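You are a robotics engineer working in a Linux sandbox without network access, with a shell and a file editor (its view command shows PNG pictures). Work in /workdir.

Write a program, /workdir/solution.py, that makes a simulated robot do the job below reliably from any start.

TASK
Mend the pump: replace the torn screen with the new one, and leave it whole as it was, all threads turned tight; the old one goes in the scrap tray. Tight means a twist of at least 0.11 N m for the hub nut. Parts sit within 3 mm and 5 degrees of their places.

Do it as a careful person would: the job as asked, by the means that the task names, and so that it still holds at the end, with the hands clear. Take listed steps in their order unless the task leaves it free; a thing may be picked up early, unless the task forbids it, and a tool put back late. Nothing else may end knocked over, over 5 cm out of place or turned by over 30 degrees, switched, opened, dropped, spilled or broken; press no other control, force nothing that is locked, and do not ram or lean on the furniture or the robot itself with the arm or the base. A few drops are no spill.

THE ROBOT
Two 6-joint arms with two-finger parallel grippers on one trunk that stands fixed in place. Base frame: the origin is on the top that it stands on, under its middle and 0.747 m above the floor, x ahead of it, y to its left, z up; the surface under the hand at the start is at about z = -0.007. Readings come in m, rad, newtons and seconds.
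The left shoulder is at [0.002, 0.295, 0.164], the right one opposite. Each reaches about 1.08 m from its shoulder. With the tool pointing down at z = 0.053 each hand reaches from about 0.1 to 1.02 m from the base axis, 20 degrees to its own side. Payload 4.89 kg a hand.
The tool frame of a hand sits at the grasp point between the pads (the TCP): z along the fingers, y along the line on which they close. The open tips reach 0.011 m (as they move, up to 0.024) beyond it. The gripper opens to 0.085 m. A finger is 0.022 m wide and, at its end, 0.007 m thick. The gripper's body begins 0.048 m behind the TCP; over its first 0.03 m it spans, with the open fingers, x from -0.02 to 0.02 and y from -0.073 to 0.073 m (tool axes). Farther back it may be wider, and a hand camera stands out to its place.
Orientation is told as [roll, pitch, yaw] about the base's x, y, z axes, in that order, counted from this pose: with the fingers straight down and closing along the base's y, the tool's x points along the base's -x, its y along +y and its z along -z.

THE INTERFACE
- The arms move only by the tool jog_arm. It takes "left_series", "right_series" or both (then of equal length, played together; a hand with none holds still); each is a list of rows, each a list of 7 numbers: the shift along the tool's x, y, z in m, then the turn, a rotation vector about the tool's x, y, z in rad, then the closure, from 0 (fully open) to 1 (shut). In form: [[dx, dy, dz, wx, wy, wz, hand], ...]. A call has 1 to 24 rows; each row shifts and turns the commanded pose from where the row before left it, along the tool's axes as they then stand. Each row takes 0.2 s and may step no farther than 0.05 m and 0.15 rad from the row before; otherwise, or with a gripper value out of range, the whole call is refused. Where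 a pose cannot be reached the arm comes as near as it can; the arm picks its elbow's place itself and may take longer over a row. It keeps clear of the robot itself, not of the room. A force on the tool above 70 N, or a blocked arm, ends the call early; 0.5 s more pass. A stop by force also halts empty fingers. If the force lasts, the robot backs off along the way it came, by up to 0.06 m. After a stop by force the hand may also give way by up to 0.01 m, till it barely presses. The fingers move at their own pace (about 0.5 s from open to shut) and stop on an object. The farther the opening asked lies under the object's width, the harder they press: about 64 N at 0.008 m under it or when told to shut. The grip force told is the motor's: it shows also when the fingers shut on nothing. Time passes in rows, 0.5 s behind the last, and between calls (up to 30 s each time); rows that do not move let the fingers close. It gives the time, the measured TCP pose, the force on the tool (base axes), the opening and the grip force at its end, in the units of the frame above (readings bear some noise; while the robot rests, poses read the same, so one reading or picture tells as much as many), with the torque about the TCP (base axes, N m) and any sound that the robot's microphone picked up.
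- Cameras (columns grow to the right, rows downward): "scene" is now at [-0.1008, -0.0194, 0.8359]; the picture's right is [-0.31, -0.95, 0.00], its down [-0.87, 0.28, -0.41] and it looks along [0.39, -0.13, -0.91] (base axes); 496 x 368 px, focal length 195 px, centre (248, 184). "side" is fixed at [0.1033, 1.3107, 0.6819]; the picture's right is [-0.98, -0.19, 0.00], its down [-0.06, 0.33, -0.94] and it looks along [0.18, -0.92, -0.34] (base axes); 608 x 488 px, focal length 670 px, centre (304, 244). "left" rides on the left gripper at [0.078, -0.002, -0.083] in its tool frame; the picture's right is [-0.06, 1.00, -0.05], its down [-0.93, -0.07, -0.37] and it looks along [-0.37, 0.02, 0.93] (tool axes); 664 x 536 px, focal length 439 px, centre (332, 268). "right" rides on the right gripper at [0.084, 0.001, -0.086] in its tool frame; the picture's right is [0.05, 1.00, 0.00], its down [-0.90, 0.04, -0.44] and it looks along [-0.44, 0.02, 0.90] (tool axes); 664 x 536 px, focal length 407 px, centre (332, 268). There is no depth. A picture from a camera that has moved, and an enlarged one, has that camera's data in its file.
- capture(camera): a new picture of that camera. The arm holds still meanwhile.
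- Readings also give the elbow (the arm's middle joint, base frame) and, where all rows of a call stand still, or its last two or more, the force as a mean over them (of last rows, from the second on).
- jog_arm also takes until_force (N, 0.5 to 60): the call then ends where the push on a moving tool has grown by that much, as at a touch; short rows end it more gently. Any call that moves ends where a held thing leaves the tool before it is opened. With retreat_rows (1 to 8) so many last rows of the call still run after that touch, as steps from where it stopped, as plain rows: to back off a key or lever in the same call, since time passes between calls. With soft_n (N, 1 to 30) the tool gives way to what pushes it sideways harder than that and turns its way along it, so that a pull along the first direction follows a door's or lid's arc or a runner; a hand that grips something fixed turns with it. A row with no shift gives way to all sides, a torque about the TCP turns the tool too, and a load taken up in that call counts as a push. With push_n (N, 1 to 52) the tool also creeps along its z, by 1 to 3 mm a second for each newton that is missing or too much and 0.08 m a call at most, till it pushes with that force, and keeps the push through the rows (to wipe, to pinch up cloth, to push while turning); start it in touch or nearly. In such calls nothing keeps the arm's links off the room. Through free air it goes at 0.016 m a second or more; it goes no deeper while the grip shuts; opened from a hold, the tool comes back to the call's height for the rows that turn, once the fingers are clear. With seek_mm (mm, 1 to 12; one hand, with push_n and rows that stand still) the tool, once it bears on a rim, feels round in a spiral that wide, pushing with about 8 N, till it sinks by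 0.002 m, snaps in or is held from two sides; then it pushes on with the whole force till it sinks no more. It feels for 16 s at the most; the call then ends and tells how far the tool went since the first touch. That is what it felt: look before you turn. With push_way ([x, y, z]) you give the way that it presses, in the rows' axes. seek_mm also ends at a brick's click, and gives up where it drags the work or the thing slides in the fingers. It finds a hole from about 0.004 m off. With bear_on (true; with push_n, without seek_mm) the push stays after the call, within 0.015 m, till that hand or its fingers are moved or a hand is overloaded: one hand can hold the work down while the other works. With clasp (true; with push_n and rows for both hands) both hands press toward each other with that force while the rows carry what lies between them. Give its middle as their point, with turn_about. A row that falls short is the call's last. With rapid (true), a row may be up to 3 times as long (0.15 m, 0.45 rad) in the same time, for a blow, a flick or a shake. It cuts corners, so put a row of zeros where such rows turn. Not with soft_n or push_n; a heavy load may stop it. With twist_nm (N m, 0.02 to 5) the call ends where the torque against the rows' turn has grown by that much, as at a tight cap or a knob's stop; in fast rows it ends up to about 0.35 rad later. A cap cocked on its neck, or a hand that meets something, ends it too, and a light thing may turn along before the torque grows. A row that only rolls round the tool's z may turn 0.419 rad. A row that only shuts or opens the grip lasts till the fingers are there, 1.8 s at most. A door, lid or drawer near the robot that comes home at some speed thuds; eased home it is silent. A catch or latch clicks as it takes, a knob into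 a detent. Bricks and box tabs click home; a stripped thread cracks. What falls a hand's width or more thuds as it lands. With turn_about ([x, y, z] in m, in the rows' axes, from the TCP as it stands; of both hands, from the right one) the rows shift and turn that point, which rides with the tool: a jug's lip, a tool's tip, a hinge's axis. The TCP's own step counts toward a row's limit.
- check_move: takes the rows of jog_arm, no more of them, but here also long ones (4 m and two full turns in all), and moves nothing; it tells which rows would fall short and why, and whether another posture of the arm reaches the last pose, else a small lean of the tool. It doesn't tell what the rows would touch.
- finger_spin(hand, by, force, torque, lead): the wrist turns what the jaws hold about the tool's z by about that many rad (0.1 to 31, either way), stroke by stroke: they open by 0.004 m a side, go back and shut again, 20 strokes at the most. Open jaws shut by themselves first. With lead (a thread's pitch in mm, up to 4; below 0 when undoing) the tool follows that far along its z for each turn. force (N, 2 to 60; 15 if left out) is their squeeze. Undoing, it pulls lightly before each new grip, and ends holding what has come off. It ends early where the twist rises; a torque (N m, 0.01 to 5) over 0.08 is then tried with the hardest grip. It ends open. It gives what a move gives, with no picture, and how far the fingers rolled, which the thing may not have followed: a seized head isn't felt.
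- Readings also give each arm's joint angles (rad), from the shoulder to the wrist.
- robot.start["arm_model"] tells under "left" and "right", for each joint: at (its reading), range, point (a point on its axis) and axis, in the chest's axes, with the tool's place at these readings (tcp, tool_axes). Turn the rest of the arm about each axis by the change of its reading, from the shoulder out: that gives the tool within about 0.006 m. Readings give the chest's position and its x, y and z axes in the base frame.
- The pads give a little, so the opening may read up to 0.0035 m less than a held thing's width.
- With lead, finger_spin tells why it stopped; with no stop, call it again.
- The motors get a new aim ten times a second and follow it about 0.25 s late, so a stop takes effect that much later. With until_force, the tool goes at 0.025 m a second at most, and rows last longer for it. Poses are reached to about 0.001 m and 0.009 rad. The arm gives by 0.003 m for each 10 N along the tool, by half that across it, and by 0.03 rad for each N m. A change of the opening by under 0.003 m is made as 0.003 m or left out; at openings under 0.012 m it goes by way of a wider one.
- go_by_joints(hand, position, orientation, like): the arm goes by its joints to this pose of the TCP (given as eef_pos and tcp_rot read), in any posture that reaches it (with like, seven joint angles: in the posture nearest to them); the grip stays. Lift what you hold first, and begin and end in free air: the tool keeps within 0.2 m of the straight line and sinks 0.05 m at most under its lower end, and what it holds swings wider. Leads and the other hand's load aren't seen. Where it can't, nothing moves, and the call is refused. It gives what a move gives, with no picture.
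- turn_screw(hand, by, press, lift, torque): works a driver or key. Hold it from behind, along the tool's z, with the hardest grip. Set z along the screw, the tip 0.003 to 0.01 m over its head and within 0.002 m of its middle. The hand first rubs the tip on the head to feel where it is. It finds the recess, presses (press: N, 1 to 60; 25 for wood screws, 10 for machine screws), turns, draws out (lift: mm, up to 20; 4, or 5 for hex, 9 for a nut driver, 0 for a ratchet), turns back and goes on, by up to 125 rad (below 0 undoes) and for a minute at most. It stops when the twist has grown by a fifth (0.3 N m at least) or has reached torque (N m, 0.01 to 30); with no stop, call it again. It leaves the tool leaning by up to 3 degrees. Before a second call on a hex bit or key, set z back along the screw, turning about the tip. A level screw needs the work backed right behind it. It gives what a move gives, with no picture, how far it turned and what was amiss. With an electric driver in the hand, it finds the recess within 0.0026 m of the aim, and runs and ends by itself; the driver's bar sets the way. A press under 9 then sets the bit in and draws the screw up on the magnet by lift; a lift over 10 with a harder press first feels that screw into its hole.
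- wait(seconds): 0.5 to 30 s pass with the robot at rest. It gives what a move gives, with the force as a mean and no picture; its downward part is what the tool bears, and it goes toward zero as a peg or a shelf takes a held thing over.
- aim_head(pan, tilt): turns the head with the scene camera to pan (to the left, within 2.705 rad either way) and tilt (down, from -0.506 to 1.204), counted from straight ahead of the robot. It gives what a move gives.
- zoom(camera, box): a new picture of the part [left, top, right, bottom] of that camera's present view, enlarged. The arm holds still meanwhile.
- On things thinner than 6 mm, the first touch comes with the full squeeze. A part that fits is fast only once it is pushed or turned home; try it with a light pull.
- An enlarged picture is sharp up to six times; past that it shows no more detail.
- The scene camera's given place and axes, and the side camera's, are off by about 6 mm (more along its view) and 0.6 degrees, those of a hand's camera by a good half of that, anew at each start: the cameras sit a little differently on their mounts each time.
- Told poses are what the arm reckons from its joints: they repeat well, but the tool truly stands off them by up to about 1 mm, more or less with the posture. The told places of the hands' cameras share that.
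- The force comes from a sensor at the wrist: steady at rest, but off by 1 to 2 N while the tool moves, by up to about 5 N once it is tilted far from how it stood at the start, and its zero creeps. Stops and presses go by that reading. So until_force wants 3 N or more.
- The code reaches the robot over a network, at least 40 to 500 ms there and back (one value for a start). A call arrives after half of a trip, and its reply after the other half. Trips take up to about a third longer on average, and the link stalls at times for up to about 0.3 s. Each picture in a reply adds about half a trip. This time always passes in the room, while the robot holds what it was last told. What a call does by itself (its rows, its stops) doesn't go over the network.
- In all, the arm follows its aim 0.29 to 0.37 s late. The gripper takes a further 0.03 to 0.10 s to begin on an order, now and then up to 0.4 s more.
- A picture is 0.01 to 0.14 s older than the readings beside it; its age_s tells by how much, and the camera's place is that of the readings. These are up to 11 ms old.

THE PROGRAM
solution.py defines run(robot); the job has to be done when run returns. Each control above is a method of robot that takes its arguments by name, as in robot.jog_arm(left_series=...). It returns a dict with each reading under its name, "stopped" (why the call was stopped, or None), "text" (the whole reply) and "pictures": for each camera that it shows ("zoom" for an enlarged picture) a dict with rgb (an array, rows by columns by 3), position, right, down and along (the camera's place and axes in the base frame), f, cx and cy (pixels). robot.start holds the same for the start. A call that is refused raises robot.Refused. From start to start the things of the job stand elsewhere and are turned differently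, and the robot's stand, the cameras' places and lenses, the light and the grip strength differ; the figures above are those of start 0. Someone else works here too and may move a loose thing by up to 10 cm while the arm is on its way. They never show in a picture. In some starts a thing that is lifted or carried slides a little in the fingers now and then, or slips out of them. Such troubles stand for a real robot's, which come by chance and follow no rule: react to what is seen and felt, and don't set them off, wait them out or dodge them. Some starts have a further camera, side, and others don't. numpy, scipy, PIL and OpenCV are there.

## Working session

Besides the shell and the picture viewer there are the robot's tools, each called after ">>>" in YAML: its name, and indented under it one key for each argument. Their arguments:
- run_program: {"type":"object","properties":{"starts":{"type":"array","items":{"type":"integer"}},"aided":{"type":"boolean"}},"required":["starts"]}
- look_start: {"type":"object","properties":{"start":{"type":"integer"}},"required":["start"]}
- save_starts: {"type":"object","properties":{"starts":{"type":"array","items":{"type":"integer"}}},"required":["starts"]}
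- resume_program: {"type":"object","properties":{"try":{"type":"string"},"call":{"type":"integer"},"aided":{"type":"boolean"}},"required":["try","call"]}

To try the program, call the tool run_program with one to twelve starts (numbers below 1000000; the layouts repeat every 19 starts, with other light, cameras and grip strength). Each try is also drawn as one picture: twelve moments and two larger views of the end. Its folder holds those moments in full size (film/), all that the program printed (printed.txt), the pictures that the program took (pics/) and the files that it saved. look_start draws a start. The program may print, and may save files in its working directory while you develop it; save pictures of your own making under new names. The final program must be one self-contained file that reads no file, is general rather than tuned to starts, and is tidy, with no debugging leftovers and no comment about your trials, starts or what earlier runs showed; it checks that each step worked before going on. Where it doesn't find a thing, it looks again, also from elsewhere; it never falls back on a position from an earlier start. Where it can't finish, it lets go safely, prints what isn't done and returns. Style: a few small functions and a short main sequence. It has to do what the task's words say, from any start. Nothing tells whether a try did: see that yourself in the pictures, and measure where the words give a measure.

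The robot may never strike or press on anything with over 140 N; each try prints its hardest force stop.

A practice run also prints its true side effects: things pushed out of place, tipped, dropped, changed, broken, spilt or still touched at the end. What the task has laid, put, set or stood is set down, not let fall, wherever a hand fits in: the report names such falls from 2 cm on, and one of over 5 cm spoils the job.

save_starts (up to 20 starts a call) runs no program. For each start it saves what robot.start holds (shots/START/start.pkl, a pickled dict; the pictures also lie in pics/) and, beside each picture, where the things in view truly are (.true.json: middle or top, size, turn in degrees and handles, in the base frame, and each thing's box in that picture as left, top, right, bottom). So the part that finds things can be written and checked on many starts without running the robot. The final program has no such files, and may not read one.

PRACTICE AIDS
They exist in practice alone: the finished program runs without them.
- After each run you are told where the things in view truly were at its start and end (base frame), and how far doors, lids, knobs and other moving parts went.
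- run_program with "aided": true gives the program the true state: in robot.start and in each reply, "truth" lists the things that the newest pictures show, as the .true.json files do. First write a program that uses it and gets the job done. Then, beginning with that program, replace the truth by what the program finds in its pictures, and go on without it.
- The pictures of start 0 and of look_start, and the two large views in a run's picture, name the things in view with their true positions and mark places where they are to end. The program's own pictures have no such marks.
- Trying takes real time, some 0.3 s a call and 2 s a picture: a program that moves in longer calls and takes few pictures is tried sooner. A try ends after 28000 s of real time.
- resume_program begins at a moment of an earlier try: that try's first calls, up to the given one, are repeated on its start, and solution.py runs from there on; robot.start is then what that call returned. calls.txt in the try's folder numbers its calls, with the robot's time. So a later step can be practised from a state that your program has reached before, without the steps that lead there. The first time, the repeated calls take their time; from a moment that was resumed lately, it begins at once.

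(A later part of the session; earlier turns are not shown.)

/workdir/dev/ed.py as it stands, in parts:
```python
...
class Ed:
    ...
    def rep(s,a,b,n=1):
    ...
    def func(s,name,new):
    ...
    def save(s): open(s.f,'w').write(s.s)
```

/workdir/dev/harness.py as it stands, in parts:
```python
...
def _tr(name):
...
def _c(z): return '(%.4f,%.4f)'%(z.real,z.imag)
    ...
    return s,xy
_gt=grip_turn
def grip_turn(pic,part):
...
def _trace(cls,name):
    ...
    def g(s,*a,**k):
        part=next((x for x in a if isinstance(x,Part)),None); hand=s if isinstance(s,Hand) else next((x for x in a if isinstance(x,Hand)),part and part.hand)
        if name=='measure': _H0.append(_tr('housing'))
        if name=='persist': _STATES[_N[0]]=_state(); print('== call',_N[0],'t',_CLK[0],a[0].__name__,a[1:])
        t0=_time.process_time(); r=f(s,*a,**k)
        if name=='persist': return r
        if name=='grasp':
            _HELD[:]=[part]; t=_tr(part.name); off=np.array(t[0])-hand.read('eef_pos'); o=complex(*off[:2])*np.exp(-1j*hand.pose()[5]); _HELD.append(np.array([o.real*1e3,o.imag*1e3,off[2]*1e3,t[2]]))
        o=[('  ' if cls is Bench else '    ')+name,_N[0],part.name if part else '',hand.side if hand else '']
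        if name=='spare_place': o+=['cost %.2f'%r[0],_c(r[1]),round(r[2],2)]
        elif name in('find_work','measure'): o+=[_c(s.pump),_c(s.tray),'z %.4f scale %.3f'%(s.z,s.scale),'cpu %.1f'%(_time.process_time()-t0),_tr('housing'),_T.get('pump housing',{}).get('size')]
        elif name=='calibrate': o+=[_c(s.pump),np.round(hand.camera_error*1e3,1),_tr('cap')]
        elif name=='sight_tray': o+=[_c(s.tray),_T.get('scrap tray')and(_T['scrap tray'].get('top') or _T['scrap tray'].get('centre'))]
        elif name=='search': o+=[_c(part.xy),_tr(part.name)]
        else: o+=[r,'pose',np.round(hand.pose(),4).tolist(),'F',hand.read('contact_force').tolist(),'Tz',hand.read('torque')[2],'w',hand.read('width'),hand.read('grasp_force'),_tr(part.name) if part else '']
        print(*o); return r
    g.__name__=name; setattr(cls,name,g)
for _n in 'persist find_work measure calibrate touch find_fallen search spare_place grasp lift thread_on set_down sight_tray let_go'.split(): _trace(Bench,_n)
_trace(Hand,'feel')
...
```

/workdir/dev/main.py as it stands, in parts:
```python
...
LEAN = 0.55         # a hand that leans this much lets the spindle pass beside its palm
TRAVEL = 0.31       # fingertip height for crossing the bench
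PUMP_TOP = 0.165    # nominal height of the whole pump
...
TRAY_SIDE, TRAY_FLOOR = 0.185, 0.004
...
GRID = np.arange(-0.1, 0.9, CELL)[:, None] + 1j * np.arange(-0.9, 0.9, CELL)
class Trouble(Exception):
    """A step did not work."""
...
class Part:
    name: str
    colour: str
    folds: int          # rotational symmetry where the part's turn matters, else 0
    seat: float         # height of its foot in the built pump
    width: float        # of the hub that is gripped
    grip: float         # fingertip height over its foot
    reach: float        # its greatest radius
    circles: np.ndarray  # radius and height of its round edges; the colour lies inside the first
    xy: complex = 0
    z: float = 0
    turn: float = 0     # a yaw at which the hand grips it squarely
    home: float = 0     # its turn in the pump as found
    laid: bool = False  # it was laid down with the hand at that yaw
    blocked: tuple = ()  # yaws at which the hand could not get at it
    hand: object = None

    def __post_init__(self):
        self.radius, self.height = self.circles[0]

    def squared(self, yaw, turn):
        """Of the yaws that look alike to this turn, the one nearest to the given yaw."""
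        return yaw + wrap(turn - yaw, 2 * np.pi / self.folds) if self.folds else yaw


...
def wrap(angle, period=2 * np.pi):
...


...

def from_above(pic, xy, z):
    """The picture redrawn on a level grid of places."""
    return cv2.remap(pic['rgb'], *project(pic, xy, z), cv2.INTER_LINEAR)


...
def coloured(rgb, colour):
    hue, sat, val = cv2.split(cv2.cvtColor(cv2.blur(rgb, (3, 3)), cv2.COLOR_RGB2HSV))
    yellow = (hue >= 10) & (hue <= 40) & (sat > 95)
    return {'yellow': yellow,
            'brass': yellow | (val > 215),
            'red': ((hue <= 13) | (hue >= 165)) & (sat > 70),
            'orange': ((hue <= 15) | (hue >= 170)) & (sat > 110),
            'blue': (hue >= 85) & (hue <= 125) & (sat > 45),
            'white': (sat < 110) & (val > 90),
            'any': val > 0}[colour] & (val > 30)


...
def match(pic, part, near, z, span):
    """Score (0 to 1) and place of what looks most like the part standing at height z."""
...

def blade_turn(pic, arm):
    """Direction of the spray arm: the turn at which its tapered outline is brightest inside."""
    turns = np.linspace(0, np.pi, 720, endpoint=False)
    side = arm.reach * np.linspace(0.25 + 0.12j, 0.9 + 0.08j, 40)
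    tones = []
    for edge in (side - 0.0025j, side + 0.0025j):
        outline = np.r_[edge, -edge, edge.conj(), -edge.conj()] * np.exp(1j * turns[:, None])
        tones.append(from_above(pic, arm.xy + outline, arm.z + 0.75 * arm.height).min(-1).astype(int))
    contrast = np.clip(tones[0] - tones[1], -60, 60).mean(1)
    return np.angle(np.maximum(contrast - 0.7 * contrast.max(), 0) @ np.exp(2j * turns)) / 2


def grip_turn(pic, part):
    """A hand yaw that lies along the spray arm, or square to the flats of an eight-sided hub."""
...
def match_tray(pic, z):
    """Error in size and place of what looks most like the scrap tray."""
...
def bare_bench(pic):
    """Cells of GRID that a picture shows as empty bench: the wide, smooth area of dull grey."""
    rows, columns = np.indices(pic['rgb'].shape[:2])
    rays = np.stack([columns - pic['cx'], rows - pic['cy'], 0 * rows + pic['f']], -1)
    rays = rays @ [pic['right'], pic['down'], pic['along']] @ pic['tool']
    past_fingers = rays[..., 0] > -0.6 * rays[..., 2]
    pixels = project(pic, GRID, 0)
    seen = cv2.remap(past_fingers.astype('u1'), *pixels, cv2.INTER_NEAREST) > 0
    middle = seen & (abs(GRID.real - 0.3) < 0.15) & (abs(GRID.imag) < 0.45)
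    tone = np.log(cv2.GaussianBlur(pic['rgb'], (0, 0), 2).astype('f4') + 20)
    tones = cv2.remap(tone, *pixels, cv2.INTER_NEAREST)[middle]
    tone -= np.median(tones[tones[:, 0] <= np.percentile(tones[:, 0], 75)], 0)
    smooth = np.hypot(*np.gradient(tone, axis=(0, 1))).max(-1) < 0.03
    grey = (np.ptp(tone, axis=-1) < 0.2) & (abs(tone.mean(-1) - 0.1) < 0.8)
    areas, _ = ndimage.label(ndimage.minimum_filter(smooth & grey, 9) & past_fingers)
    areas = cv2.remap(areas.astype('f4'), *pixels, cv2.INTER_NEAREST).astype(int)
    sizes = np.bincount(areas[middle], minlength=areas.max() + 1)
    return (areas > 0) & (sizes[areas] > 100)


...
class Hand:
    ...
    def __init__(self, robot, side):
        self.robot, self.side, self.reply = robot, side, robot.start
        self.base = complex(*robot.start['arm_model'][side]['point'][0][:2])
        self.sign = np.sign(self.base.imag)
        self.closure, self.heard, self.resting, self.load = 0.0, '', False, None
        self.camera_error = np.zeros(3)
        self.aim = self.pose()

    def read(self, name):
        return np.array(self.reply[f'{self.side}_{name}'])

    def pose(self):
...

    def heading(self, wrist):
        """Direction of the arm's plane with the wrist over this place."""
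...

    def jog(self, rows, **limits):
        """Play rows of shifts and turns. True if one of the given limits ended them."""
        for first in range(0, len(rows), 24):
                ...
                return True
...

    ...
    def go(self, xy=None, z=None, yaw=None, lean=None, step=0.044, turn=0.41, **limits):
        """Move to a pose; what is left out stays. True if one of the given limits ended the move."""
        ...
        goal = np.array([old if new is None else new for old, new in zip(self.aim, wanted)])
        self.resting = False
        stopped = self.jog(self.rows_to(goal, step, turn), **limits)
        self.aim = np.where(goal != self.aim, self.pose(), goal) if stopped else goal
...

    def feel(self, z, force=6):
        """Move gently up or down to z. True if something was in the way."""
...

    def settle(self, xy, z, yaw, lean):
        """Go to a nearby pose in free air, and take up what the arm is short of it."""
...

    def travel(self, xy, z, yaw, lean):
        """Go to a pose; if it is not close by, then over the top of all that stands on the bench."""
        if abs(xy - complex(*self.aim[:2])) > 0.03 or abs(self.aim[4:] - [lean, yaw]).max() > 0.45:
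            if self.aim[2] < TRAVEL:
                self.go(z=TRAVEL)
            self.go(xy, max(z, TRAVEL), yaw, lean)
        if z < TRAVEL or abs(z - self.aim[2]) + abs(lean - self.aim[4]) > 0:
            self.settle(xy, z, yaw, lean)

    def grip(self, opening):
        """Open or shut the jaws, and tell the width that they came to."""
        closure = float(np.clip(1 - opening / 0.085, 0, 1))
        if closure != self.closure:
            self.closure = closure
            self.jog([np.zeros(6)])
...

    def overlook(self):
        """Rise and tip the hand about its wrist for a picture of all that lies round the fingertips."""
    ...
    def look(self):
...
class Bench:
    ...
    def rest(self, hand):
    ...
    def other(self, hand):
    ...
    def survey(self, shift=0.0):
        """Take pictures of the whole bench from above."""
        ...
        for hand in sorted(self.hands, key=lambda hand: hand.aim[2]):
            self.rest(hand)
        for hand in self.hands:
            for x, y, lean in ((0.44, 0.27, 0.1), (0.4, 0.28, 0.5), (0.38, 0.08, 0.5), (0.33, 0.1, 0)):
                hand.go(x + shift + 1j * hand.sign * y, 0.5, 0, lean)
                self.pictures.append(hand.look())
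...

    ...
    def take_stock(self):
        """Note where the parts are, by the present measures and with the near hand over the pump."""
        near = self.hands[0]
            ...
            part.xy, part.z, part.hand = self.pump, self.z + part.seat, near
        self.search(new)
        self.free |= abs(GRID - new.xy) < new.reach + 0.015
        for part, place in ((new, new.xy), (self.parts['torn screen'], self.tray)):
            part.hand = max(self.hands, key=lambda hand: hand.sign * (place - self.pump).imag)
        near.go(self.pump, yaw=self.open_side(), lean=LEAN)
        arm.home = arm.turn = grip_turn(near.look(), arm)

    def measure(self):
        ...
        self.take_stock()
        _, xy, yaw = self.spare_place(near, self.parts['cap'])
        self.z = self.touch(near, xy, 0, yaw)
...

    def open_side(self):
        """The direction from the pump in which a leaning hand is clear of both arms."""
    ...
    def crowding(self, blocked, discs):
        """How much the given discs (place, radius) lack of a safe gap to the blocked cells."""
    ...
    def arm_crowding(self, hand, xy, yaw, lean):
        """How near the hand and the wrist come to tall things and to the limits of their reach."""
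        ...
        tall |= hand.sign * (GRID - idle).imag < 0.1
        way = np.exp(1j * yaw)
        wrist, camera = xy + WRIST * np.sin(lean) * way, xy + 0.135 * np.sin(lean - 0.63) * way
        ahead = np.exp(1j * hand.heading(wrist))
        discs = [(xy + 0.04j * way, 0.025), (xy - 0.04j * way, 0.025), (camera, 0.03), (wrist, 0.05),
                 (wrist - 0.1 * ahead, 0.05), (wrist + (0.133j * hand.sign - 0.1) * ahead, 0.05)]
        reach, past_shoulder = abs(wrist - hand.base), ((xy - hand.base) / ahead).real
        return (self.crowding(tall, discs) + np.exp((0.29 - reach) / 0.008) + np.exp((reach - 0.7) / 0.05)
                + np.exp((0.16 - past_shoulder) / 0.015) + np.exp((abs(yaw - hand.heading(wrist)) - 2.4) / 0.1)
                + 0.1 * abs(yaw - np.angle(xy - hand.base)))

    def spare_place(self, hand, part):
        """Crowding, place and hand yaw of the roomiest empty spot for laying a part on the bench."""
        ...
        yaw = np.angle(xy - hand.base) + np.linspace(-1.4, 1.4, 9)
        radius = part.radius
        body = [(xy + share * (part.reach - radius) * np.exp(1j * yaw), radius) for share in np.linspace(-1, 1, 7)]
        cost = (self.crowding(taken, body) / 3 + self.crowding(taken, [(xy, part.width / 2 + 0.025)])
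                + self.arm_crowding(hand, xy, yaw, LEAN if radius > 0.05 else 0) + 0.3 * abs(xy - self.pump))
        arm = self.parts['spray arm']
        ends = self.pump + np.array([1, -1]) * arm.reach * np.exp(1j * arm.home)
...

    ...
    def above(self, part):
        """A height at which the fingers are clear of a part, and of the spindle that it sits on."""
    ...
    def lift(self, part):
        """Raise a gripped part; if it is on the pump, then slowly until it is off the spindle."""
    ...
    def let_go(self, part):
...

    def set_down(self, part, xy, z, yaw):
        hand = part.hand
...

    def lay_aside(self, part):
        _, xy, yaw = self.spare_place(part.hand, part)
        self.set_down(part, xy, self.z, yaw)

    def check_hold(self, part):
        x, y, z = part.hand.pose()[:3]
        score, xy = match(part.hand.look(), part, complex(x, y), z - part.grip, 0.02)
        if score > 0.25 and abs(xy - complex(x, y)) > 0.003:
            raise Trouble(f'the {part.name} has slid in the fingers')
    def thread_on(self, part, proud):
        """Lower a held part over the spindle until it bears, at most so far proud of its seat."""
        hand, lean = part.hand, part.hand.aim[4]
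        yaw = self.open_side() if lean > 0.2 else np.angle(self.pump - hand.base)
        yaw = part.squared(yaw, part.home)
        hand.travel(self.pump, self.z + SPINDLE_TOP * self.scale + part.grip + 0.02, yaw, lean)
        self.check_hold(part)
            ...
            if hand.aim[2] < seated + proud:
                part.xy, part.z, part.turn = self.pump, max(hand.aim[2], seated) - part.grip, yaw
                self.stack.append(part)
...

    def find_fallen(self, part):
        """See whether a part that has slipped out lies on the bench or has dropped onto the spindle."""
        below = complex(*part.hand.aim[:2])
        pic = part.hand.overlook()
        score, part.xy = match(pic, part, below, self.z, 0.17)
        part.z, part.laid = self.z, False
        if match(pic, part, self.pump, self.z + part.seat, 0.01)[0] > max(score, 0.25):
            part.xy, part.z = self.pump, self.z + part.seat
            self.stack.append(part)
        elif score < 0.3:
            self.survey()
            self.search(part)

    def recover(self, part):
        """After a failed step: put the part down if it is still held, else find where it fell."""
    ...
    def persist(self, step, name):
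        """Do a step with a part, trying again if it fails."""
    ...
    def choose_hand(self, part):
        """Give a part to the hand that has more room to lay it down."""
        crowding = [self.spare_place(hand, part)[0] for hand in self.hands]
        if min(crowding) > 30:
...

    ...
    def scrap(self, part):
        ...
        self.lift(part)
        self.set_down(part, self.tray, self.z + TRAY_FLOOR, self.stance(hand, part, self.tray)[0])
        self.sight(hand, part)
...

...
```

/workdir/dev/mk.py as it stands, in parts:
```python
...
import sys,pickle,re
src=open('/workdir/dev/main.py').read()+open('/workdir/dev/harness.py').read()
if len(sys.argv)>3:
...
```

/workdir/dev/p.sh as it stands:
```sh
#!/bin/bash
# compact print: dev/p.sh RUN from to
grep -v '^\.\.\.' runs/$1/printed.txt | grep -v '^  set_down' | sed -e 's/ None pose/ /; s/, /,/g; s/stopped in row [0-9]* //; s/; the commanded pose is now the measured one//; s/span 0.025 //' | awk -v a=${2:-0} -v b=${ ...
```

```bash
cd /workdir && grep -v '^ *$' runs/028_start41/printed.txt | cut -c1-170 | head -30
```

```text
[-2.1  -1.95 -1.8  -1.65 -1.5  -1.35 -1.2  -1.05 -0.9  -0.75 -0.6  -0.45
 -0.3 ]
REST (0.44+0.17j) 0.5 0 0.1 [0.26  0.026 0.    1.047 0.977 1.541 0.26 ] [0.069  0.4101 0.589 ]
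  P (0.181+0.167j) xx...........
REST (0.44+0.17j) 0.62 0 0.1 [0.26  0.358 0.    0.195 0.461 1.541 0.26 ] [0.2021 0.375  0.5619]
  P (0.181+0.167j) xAAAAAAAAAAAA
   | 258 left hand out of reach, approached as far as the arm can: row 1 (row 1: joint 3 at its end (1 is at the shoulder); short by 0.025 m and 0.0 rad)
the left hand cannot reach its goal
REST (0.42+0.185j) 0.68 0 0.1 [0.257 0.435 0.    0.021 0.361 1.541 0.255] [0.231  0.3679 0.5498]
  P (0.181+0.167j) AAAAAAAAAAAAA
REST (0.6+0.05j) 0.7 -0.3 -1.0 [0.443 0.056 0.    1.084 2.131 1.695 0.077] [0.0778 0.4042 0.588 ]
  P (0.181+0.167j) xx...........
REST (0.44+0.27j) 0.5 0 0.1 [ 0.035 -0.08   0.     1.15   0.972  1.562  0.035] [0.026  0.4139 0.588 ]
  P (0.154+0.099j) x............
  P (0.225+0.152j) x............
  P (0.279+0.149j) .............
  P (0.337+0.184j) .............
  P (0.389+0.15j) .............
REST (0.44+0.27j) 0.62 0 0.1 [0.037 0.173 0.    0.475 0.553 1.564 0.037] [0.1328 0.4101 0.5832]
  P (0.154+0.099j) x............
  P (0.225+0.152j) x............
  P (0.279+0.149j) .............
  P (0.337+0.184j) .............
  P (0.389+0.15j) .............
FINAL housing moved 0.0 mm 0 deg; cap(274,-142.2,44,0) nut(443,-125.0,129,0) spray arm(514,-105.9,-65,0) ring(1,0.1,0,0) guard(1,-0.0,0,0) new screen(292,-56.9,131,0)
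END t 421.0
```

```bash
cd /workdir && cp dev/main.py dev/main_027.py && cat > /tmp/e4.py <<'E'
import sys; sys.path.insert(0,'/workdir/dev')
from ed import Ed
e=Ed()
e.rep("'brass': yellow | (val > 215),","'brass': yellow | (val > 215) & (sat <= 95),")
e.rep("TRAVEL = 0.31 ","RIGHTING = 1.05     # leaning this much tips a part that lay on its side back onto its foot\nTRAVEL = 0.31 ")
e.rep("    blocked: tuple = ()  # yaws at which the hand could not get at it\n","    toppled: complex = 0  # the way that its top points if it lies on its side\n")
e.rep('''def from_above(pic, xy, z):''','''def sight_lines(pic, columns, rows):
    """Directions in which these pixels look."""
    rays = np.stack([columns - pic['cx'], rows - pic['cy'], 0 * rows + pic['f']], -1)
    return rays @ [pic['right'], pic['down'], pic['along']]


def from_above(pic, xy, z):''')
e.rep('''    rays = np.stack([columns - pic['cx'], rows - pic['cy'], 0 * rows + pic['f']], -1)
    rays = rays @ [pic['right'], pic['down'], pic['along']] @ pic['tool']
''','''    rays = sight_lines(pic, columns, rows) @ pic['tool']
''')
e.rep('''def blade_turn(pic, arm):''','''def silhouettes(pic, part):
    """For each patch of a small part's colour: misfit, place, and the way of its top if it lies on its side."""
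    ways = np.exp(2j * np.pi * np.arange(48) / 48)
    radii, heights = part.circles.T[..., None]
    along = (heights - heights.max() / 2 + 1j * radii * ways.real).ravel() * ways[:, None]
    patches = coloured(pic['rgb'], part.colour).astype('u1')
    for outline in cv2.findContours(patches, cv2.RETR_EXTERNAL, cv2.CHAIN_APPROX_SIMPLE)[0]:
        if cv2.contourArea(outline) > 60:
            rays = sight_lines(pic, *outline[:, 0].T)
            slant = (rays[:, 0] + 1j * rays[:, 1]) / -rays[:, 2]
            seen = complex(*pic['position'][:2]) + slant * (pic['position'][2] - part.z - part.radius)
            shapes = np.vstack([(radii * ways + slant.mean() * (heights - part.radius)).ravel(),
                                along + slant.mean() * (radii * ways.imag).ravel()])
            gaps = (seen[:, None] / ways).real.max(0) - (shapes[..., None] / ways).real.max(1)
            places = 2 * (gaps * ways).mean(1)
            gaps -= (places[:, None] / ways).real
            misfits = gaps.std(1) + 0.3 * abs(gaps.mean(1))
            best = misfits.argmin()
            yield misfits[best], places[best], np.r_[0, ways][best]


def blade_turn(pic, arm):''')
# blocked poses and the detour
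e.rep('''        self.camera_error = np.zeros(3)
        self.aim = self.pose()
''','''        self.camera_error, self.blocked = np.zeros(3), []
        self.aim = self.goal = self.pose()
''')
e.rep('''                self.aim = self.pose()
                raise Trouble(stop or''','''                self.aim = self.pose()
                if not stop:
                    self.blocked.append(self.goal)
                raise Trouble(stop or''')
e.rep('''        self.resting = False
        stopped''','''        self.goal, self.resting = goal, False
        stopped''')
e.rep('''    def jog(self, rows, **limits):''','''    def shunned(self, xy, yaw):
        """A high cost for poses like those that the hand has failed to get to."""
        return sum(1e4 * (abs(xy - complex(*pose[:2])) < 0.04) * (abs(yaw - pose[5]) < 0.3) for pose in self.blocked)

    def jog(self, rows, **limits):''')
e.func('travel','''
    def travel(self, xy, z, yaw, lean):
        """Go to a pose; if it is not close by, then over all that stands on the bench, and clear of the other arm."""
        here = complex(*self.aim[:2])
        if abs(xy - here) > 0.03 or abs(self.aim[4:] - [lean, yaw]).max() > 0.45:
            if self.aim[2] < TRAVEL:
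                self.go(z=TRAVEL)
            halfway = (here + xy) / 2 - self.base
            if abs(xy - here) > 0.15 and abs(halfway) > 0.5:
                self.go(self.base + 0.46 * halfway / abs(halfway), TRAVEL, yaw, lean)
            self.go(xy, max(z, TRAVEL), yaw, lean)
        if z < TRAVEL or abs(z - self.aim[2]) + abs(lean - self.aim[4]) > 0:
            self.settle(xy, z, yaw, lean)
''')
e.rep("np.exp((0.29 - reach) / 0.008)","np.exp((0.305 - reach) / 0.003)")
e.rep("+ 0.1 * abs(yaw - np.angle(xy - hand.base)))","+ 0.1 * abs(yaw - np.angle(xy - hand.base)) + hand.shunned(xy, yaw))")
e.func('stance','''
    def stance(self, hand, part, xy, least_lean=0):
        """The yaw and lean with which to grip a part at a place."""
        lean, on_pump = max(least_lean, part.lean), abs(xy - self.pump) < 0.03
        best = self.open_side() if on_pump and lean else np.angle(xy - hand.base)
        yaws, leans = np.meshgrid(part.squared(best + np.linspace(-1.8, 1.8, 21), part.turn), [lean, LEAN])
        if on_pump:
            cost = abs(yaws - best) + hand.shunned(xy, yaws)
        else:
            cost = self.arm_crowding(hand, xy, yaws, leans) + part.laid * abs(yaws - part.turn)
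        choice = (cost + 5 * leans).argmin()
        return yaws.flat[choice], leans.flat[choice]
''')
e.rep('''        self.radius, self.height = self.circles[0]
''','''        self.radius, self.height = self.circles[0]
        self.lean = LEAN if self.radius > 0.05 else 0
''')
e.rep('''        hand, lean = part.hand, part.hand.aim[4]
        yaw = self.open_side() if lean > 0.2 else np.angle(self.pump - hand.base)
        yaw = part.squared(yaw, part.home)
''','''        hand, part.turn = part.hand, part.home
        yaw, lean = self.stance(hand, part, self.pump, hand.aim[4])
''')
e.rep("part.xy, part.z, part.turn = self.pump, max(hand.aim[2], seated) - part.grip, yaw","part.xy, part.z = self.pump, max(hand.aim[2], seated) - part.grip")
e.rep('''    def spare_place(self, hand, part):''','''    def spare_place(self, hand, part, lean):''')
e.rep('''        radius = part.radius
        body = [(xy + share * (part.reach - radius) * np.exp(1j * yaw), radius) for share in np.linspace(-1, 1, 7)]
        cost = (self.crowding(taken, body) / 3 + self.crowding(taken, [(xy, part.width / 2 + 0.025)])
                + self.arm_crowding(hand, xy, yaw, LEAN if radius > 0.05 else 0) + 0.3 * abs(xy - self.pump))
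''','''        way = np.exp(1j * yaw)
        body = [(xy + share * (part.reach - part.radius) * way, part.radius) for share in np.linspace(-1, 1, 7)]
        jaws = [(xy + back * way, part.width / 2 + 0.025) for back in ([0, 0.07, 0.14] if lean == RIGHTING else [0])]
        cost = (self.crowding(taken, body) / 3 + self.crowding(taken, jaws)
                + self.arm_crowding(hand, xy, yaw, lean) + 0.3 * abs(xy - self.pump))
''')
e.rep("self.spare_place(near, self.parts['cap'])","self.spare_place(near, self.parts['cap'], 0)")
e.rep("self.spare_place(hand, part)[0]","self.spare_place(hand, part, part.lean)[0]")
e.func('set_down','''
    def set_down(self, part, xy, z, yaw, lean):
        hand = part.hand
        hand.travel(xy, z + part.grip + 0.045, yaw, lean)
        if not hand.feel(z + part.grip - 0.008, 5) or hand.aim[2] > z + part.grip + 0.012:
            hand.blocked.append(hand.aim)
            raise Trouble(f'the {part.name} found no level place to lie')
        part.xy, part.z, part.turn, part.laid = xy, z, yaw, True
        self.let_go(part)
''')
e.func('lay_aside','''
    def lay_aside(self, part):
        """Set a held part on its foot on an empty spot of the bench."""
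        lean = RIGHTING if part.toppled else part.hand.aim[4]
        _, xy, yaw = self.spare_place(part.hand, part, lean)
        self.set_down(part, xy, self.z, yaw, lean)
        part.toppled = 0
''')
e.rep("self.z + TRAY_FLOOR, self.stance(hand, part, self.tray)[0])","self.z + TRAY_FLOOR, *self.stance(hand, part, self.tray))")
# searching
e.rep('''            self.rest(hand)

    def best_match''','''            self.rest(hand)
        return self.pictures

    def best_match''')
e.rep('''            self.survey()
            error, tray = min((match_tray(pic, self.z) for pic in self.pictures), key=lambda tray: tray[0])''','''            error, tray = min((match_tray(pic, self.z) for pic in self.survey()), key=lambda tray: tray[0])''')
e.rep('''        self.search(new)
''','''        if not self.search(new, self.pictures) and not self.search(new, self.survey(-0.07)):
            raise Trouble('the new screen is not to be seen')
''')
e.rep('''        near.go(self.pump, yaw=self.open_side(), lean=LEAN)
''','''        near.travel(self.pump, self.above(arm) + 0.025, self.open_side(), LEAN)
''')
e.rep('"""Note where the parts are, by the present measures and with the near hand over the pump."""','"""Note where the parts are, by the present measures."""')
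e.func('search','''
    def search(self, part, pictures, near=0.3, span=0.65):
        """Note where pictures show a part, and if it has toppled. False if they do not show it."""
        score, xy = self.best_match(pictures, part, near, part.z, span)
        fits = [(0.0011, xy, 0)] if score > 0.3 else []
        if part not in self.stack:
            if part.reach < 0.03:
                fits += [fit for pic in pictures for fit in silhouettes(pic, part)
                         if abs(GRID[self.free] - fit[1]).min() < 0.02]
            others = np.array([other.xy for other in self.parts.values() if other is not part])
            fits = [fit for fit in fits if fit[0] < 0.0012 and abs(others - fit[1]).min() > 0.015]
        if fits:
            _, part.xy, part.toppled = min(fits, key=lambda fit: fit[0])
            part.laid = False
        return bool(fits)
''')
e.func('sight','''
    def relocate(self, hand, part):
        """Find a part that has fallen or been moved: first round the hand, then all over the bench."""
        if not (self.search(part, [hand.overlook()], part.xy, 0.17) or self.search(part, self.survey())):
            raise Trouble(f'the {part.name} is not to be seen')

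    def stand_up(self, part):
        """Look straight down on a small part; if it does lie on its side, put it back on its foot."""
        hand = part.hand
        hand.travel(part.xy, part.z + 0.08, *self.stance(hand, part, part.xy, LEAN))
        hand.grip(0.085)
        if not self.search(part, [hand.look()], part.xy, 0.03):
            self.relocate(hand, part)
        if part.toppled:
            ahead = hand.heading(part.xy)
            hand.travel(part.xy, self.above(part), ahead + np.clip(wrap(np.angle(-part.toppled) - ahead), -2.9, 2.9), 0)
            self.close_on(part)
            self.lift(part)
            self.lay_aside(part)

    def sight(self, hand, part):
        """Bring the open hand over a part and measure where it is and how it is turned."""
        self.rest(self.other(hand))
        if part in self.stack:
            part.xy = self.pump
        for _ in range(6):
            if part.toppled:
                self.stand_up(part)
            expected = part.xy
            hand.travel(expected, self.above(part) + part.radius, *self.stance(hand, part, expected))
            hand.grip(part.width + 0.03)
            pic = hand.look()
            score, found = match(pic, part, expected, part.z, 0.025)
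            if score > 0.3:
                part.xy = found
            else:
                self.relocate(hand, part)
            if part in self.stack:
                self.pump = part.xy
            if score > 0.3 and abs(found - expected) < 0.006:
                part.turn = part.squared(part.turn, part.folds and grip_turn(pic, part))
                return
        raise Trouble(f'the {part.name} cannot be made out')
''')
e.func('grasp','''
    def close_on(self, part):
        hand = part.hand
        hand.grip(part.width + 0.016)
        if hand.feel(part.z + part.grip) and hand.aim[2] > part.z + part.grip + 0.003:
            hand.blocked.append(hand.aim)
            raise Trouble(f'something is in the way of gripping the {part.name}')
        if abs(hand.grip(0) - part.width) > 0.0035:
            hand.grip(part.width + 0.03)
            raise Trouble(f'the jaws did not shut on the {part.name}')
        hand.load = part

    def grasp(self, part):
        self.sight(part.hand, part)
        part.hand.travel(part.xy, self.above(part), *self.stance(part.hand, part, part.xy))
        self.close_on(part)
''')
e.func('find_fallen','''
    def find_fallen(self, part):
        """See whether a part that has slipped out has dropped onto the spindle or lies on the bench."""
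        hand = part.hand
        part.xy, part.z = complex(*hand.aim[:2]), self.z + part.seat
        if abs(part.xy - self.pump) < 0.05 and match(hand.overlook(), part, self.pump, part.z, 0.01)[0] > 0.3:
            self.stack.append(part)
        else:
            part.z = self.z
            self.relocate(hand, part)
''')
e.save()
h=Ed('/workdir/dev/harness.py')
h.rep("spare_place grasp lift","spare_place close_on stand_up lift")
h.rep("if name=='grasp':","if name=='close_on':")
h.rep("o+=[_c(part.xy),_tr(part.name)]","o+=[r,_c(part.xy),'toppled',part.toppled and round(np.degrees(np.angle(part.toppled))),_tr(part.name)]")
h.rep("_gt=grip_turn","""_sil=silhouettes
def silhouettes(pic,part):
    for f in _sil(pic,part):
        if f[0]<0.002: print('     sil',_N[0],part.name,'%.2f'%(f[0]*1e3),_c(f[1]),'lying %d'%np.degrees(np.angle(f[2])) if f[2] else 'upright')
        yield f
_gt=grip_turn""")
h.save()
E
python3 /tmp/e4.py && grep '== call' runs/027_start43/printed.txt | tail -2 && python3 dev/mk.py 027_start43 $(grep "== call.*refit ('ring" runs/027_start43/printed.txt | cut -d' ' -f3) 1
```

```text
== call 282 t 471.4 refit ('guard',)
== call 308 t 511.0 refit ('ring',)
```

```bash
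cd /workdir && cat > /tmp/x.py <<'E'
def _test(b):
    b.persist(b.refit,'ring')
    b.persist(b.refit,'spray arm')
    def topple(p,turn):
        h=p.hand
        b.sight(h,p); yaw=h.aim[5]
        h.travel(p.xy,b.above(p),yaw,-0.3); b.close_on(p); b.lift(p)
        _,xy,yaw=b.spare_place(h,p,RIGHTING); b.set_down(p,xy,b.z,yaw,RIGHTING)
        print('TOPPLED',p.name,'top should point to',round(np.degrees(yaw)),_tr(p.name))
        b.relocate(h,p)
        if turn and p.toppled:
            h.travel(p.xy,b.above(p),yaw,0); b.close_on(p); b.lift(p); b.set_down(p,p.xy,b.z,h.heading(p.xy)+turn,0)
            print('TURNED',p.name,'top should point to',round(np.degrees(wrap(h.aim[5]))),_tr(p.name))
            b.relocate(h,p)
        b.sight(h,p); print('AFTER',_tr(p.name))
    for n,t in (('cap',0),('cap',2.7),('cap',-1.5),('nut',2.0)):
        try: topple(b.parts[n],t)
        except Trouble as tr: print('TROUBLE',tr); b.recover(b.parts[n])
    b.persist(b.screw_on,'nut'); b.persist(b.press_on,'cap')
E
python3 dev/mk.py 027_start43 308 1 /tmp/x.py
```

```text
(no output)
```

>>> resume_program:
  try: "027_start43"
  call: 308
  aided: true

```text
start 43: the program ran to its end; ended at 1019 s after 319 calls; force stops 0; side effects: none; picture: runs/029_start43/film.png
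truly, at the start (base frame, m): pump housing middle [0.289, 0.062, 0.076], turned -82.0 degrees; new screen middle [0.262, 0.293, 0.007], turned 145.0 degrees; filter guard middle [0.288, 0.062, 0.084], turned -82.0 degrees; spray arm middle [0.288, 0.062, 0.116], turned -82.0 degrees; hub nut middle [0.288, 0.062, 0.134], turned 9.0 degrees; spindle cap middle [0.288, 0.062, 0.154], turned -82.0 degrees; torn screen middle [0.288, 0.062, 0.066], turned -82.0 degrees; scrap tray top [0.181, -0.212, 0.002], turned -90.0 degrees; soda can middle [0.562, 0.424, 0.059], turned 76.0 degrees; leaflet middle [0.526, 0.04, 0.125], turned -80.0 degrees; instant noodle cup middle [0.39, -0.455, 0.048], turned 178.0 degrees; honey jar middle [0.322, 0.483, 0.046], turned 118.0 degrees
truly, at the end (base frame, m): pump housing middle [0.289, 0.062, 0.076], turned -82.0 degrees; new screen middle [0.288, 0.061, 0.066], turned 48.0 degrees; filter guard middle [0.287, 0.062, 0.084], turned -82.0 degrees; spray arm middle [0.287, 0.062, 0.116], turned -82.0 degrees; hub nut middle [0.288, 0.062, 0.134], turned 50.0 degrees; spindle cap middle [0.288, 0.062, 0.154], turned -39.0 degrees; torn screen middle [0.184, -0.215, 0.011], turned 6.0 degrees; scrap tray top [0.181, -0.212, 0.002], turned -90.0 degrees; leaflet middle [0.526, 0.04, 0.125], turned -80.0 degrees; scrap tray middle [0.181, -0.212, 0.011], turned -90.0 degrees
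```

```bash
cd /workdir && dev/p.sh 029_start43 308 999 | grep -E 'sil|search|stand_up|TOPPLED|TURNED|AFTER|TROUBLE|STOP|FINAL' | cut -c1-260 | head -120
```

```text
   | STOP 327 (right hand): the held thing left the tool
     sil 332 ring 0.82 (0.3147,-0.1582) upright
  search 332 ring right True (0.3147,-0.1582) toppled 0j ([0.313,-0.158,0.005],-2.0,180,-0.002)
TROUBLE something is in the way of gripping the cap
TROUBLE something is in the way of gripping the cap
TROUBLE something is in the way of gripping the cap
TOPPLED nut top should point to 94 ([0.391,-0.342,0.013],-176.0,90,-0.008)
     sil 430 nut 1.11 (0.3921,-0.3421) lying 90
  search 430 nut right True (0.3920,-0.3429) toppled 0 ([0.391,-0.342,0.013],-176.0,90,-0.008)
     sil 438 nut 1.11 (0.3901,-0.3422) lying 90
  search 438 nut right True (0.3900,-0.3424) toppled 0 ([0.391,-0.342,0.013],-176.0,90,-0.008)
     sil 444 nut 1.79 (0.0675,-0.4056) upright
     sil 444 nut 0.99 (0.3900,-0.3421) lying 90
  search 444 nut right True (0.3900,-0.3421) toppled 90 ([0.391,-0.342,0.013],-176.0,90,-0.008)
     sil 448 nut 1.34 (0.3912,-0.3428) lying 90
  search 448 nut right False (0.3900,-0.3421) toppled 90 ([0.391,-0.342,0.013],-176.0,90,-0.008)
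     sil 451 nut 1.06 (0.3919,-0.3420) lying 90
     sil 451 nut 1.68 (0.0667,-0.3828) lying 45
  search 451 nut right True (0.3919,-0.3420) toppled 90 ([0.391,-0.342,0.013],-176.0,90,-0.008)
  stand_up 464 nut right  [0.3905,-0.3403,0.0483,0.002,1.054,1.642] F [0.0,4.3,1.3] Tz -0.06 w 0.0464 0.1 ([0.389,-0.331,0.005],31.0,0,-0.002)
AFTER ([0.389,-0.331,0.005],31.0,0,-0.002)
FINAL housing moved 0.0 mm 0 deg; cap(1,0.1,43,0) nut(1,0.7,132,0) spray arm(2,0.3,0,0) ring(1,-0.3,90,180) guard(2,0.0,0,0) new screen(1,0.6,130,0)
```

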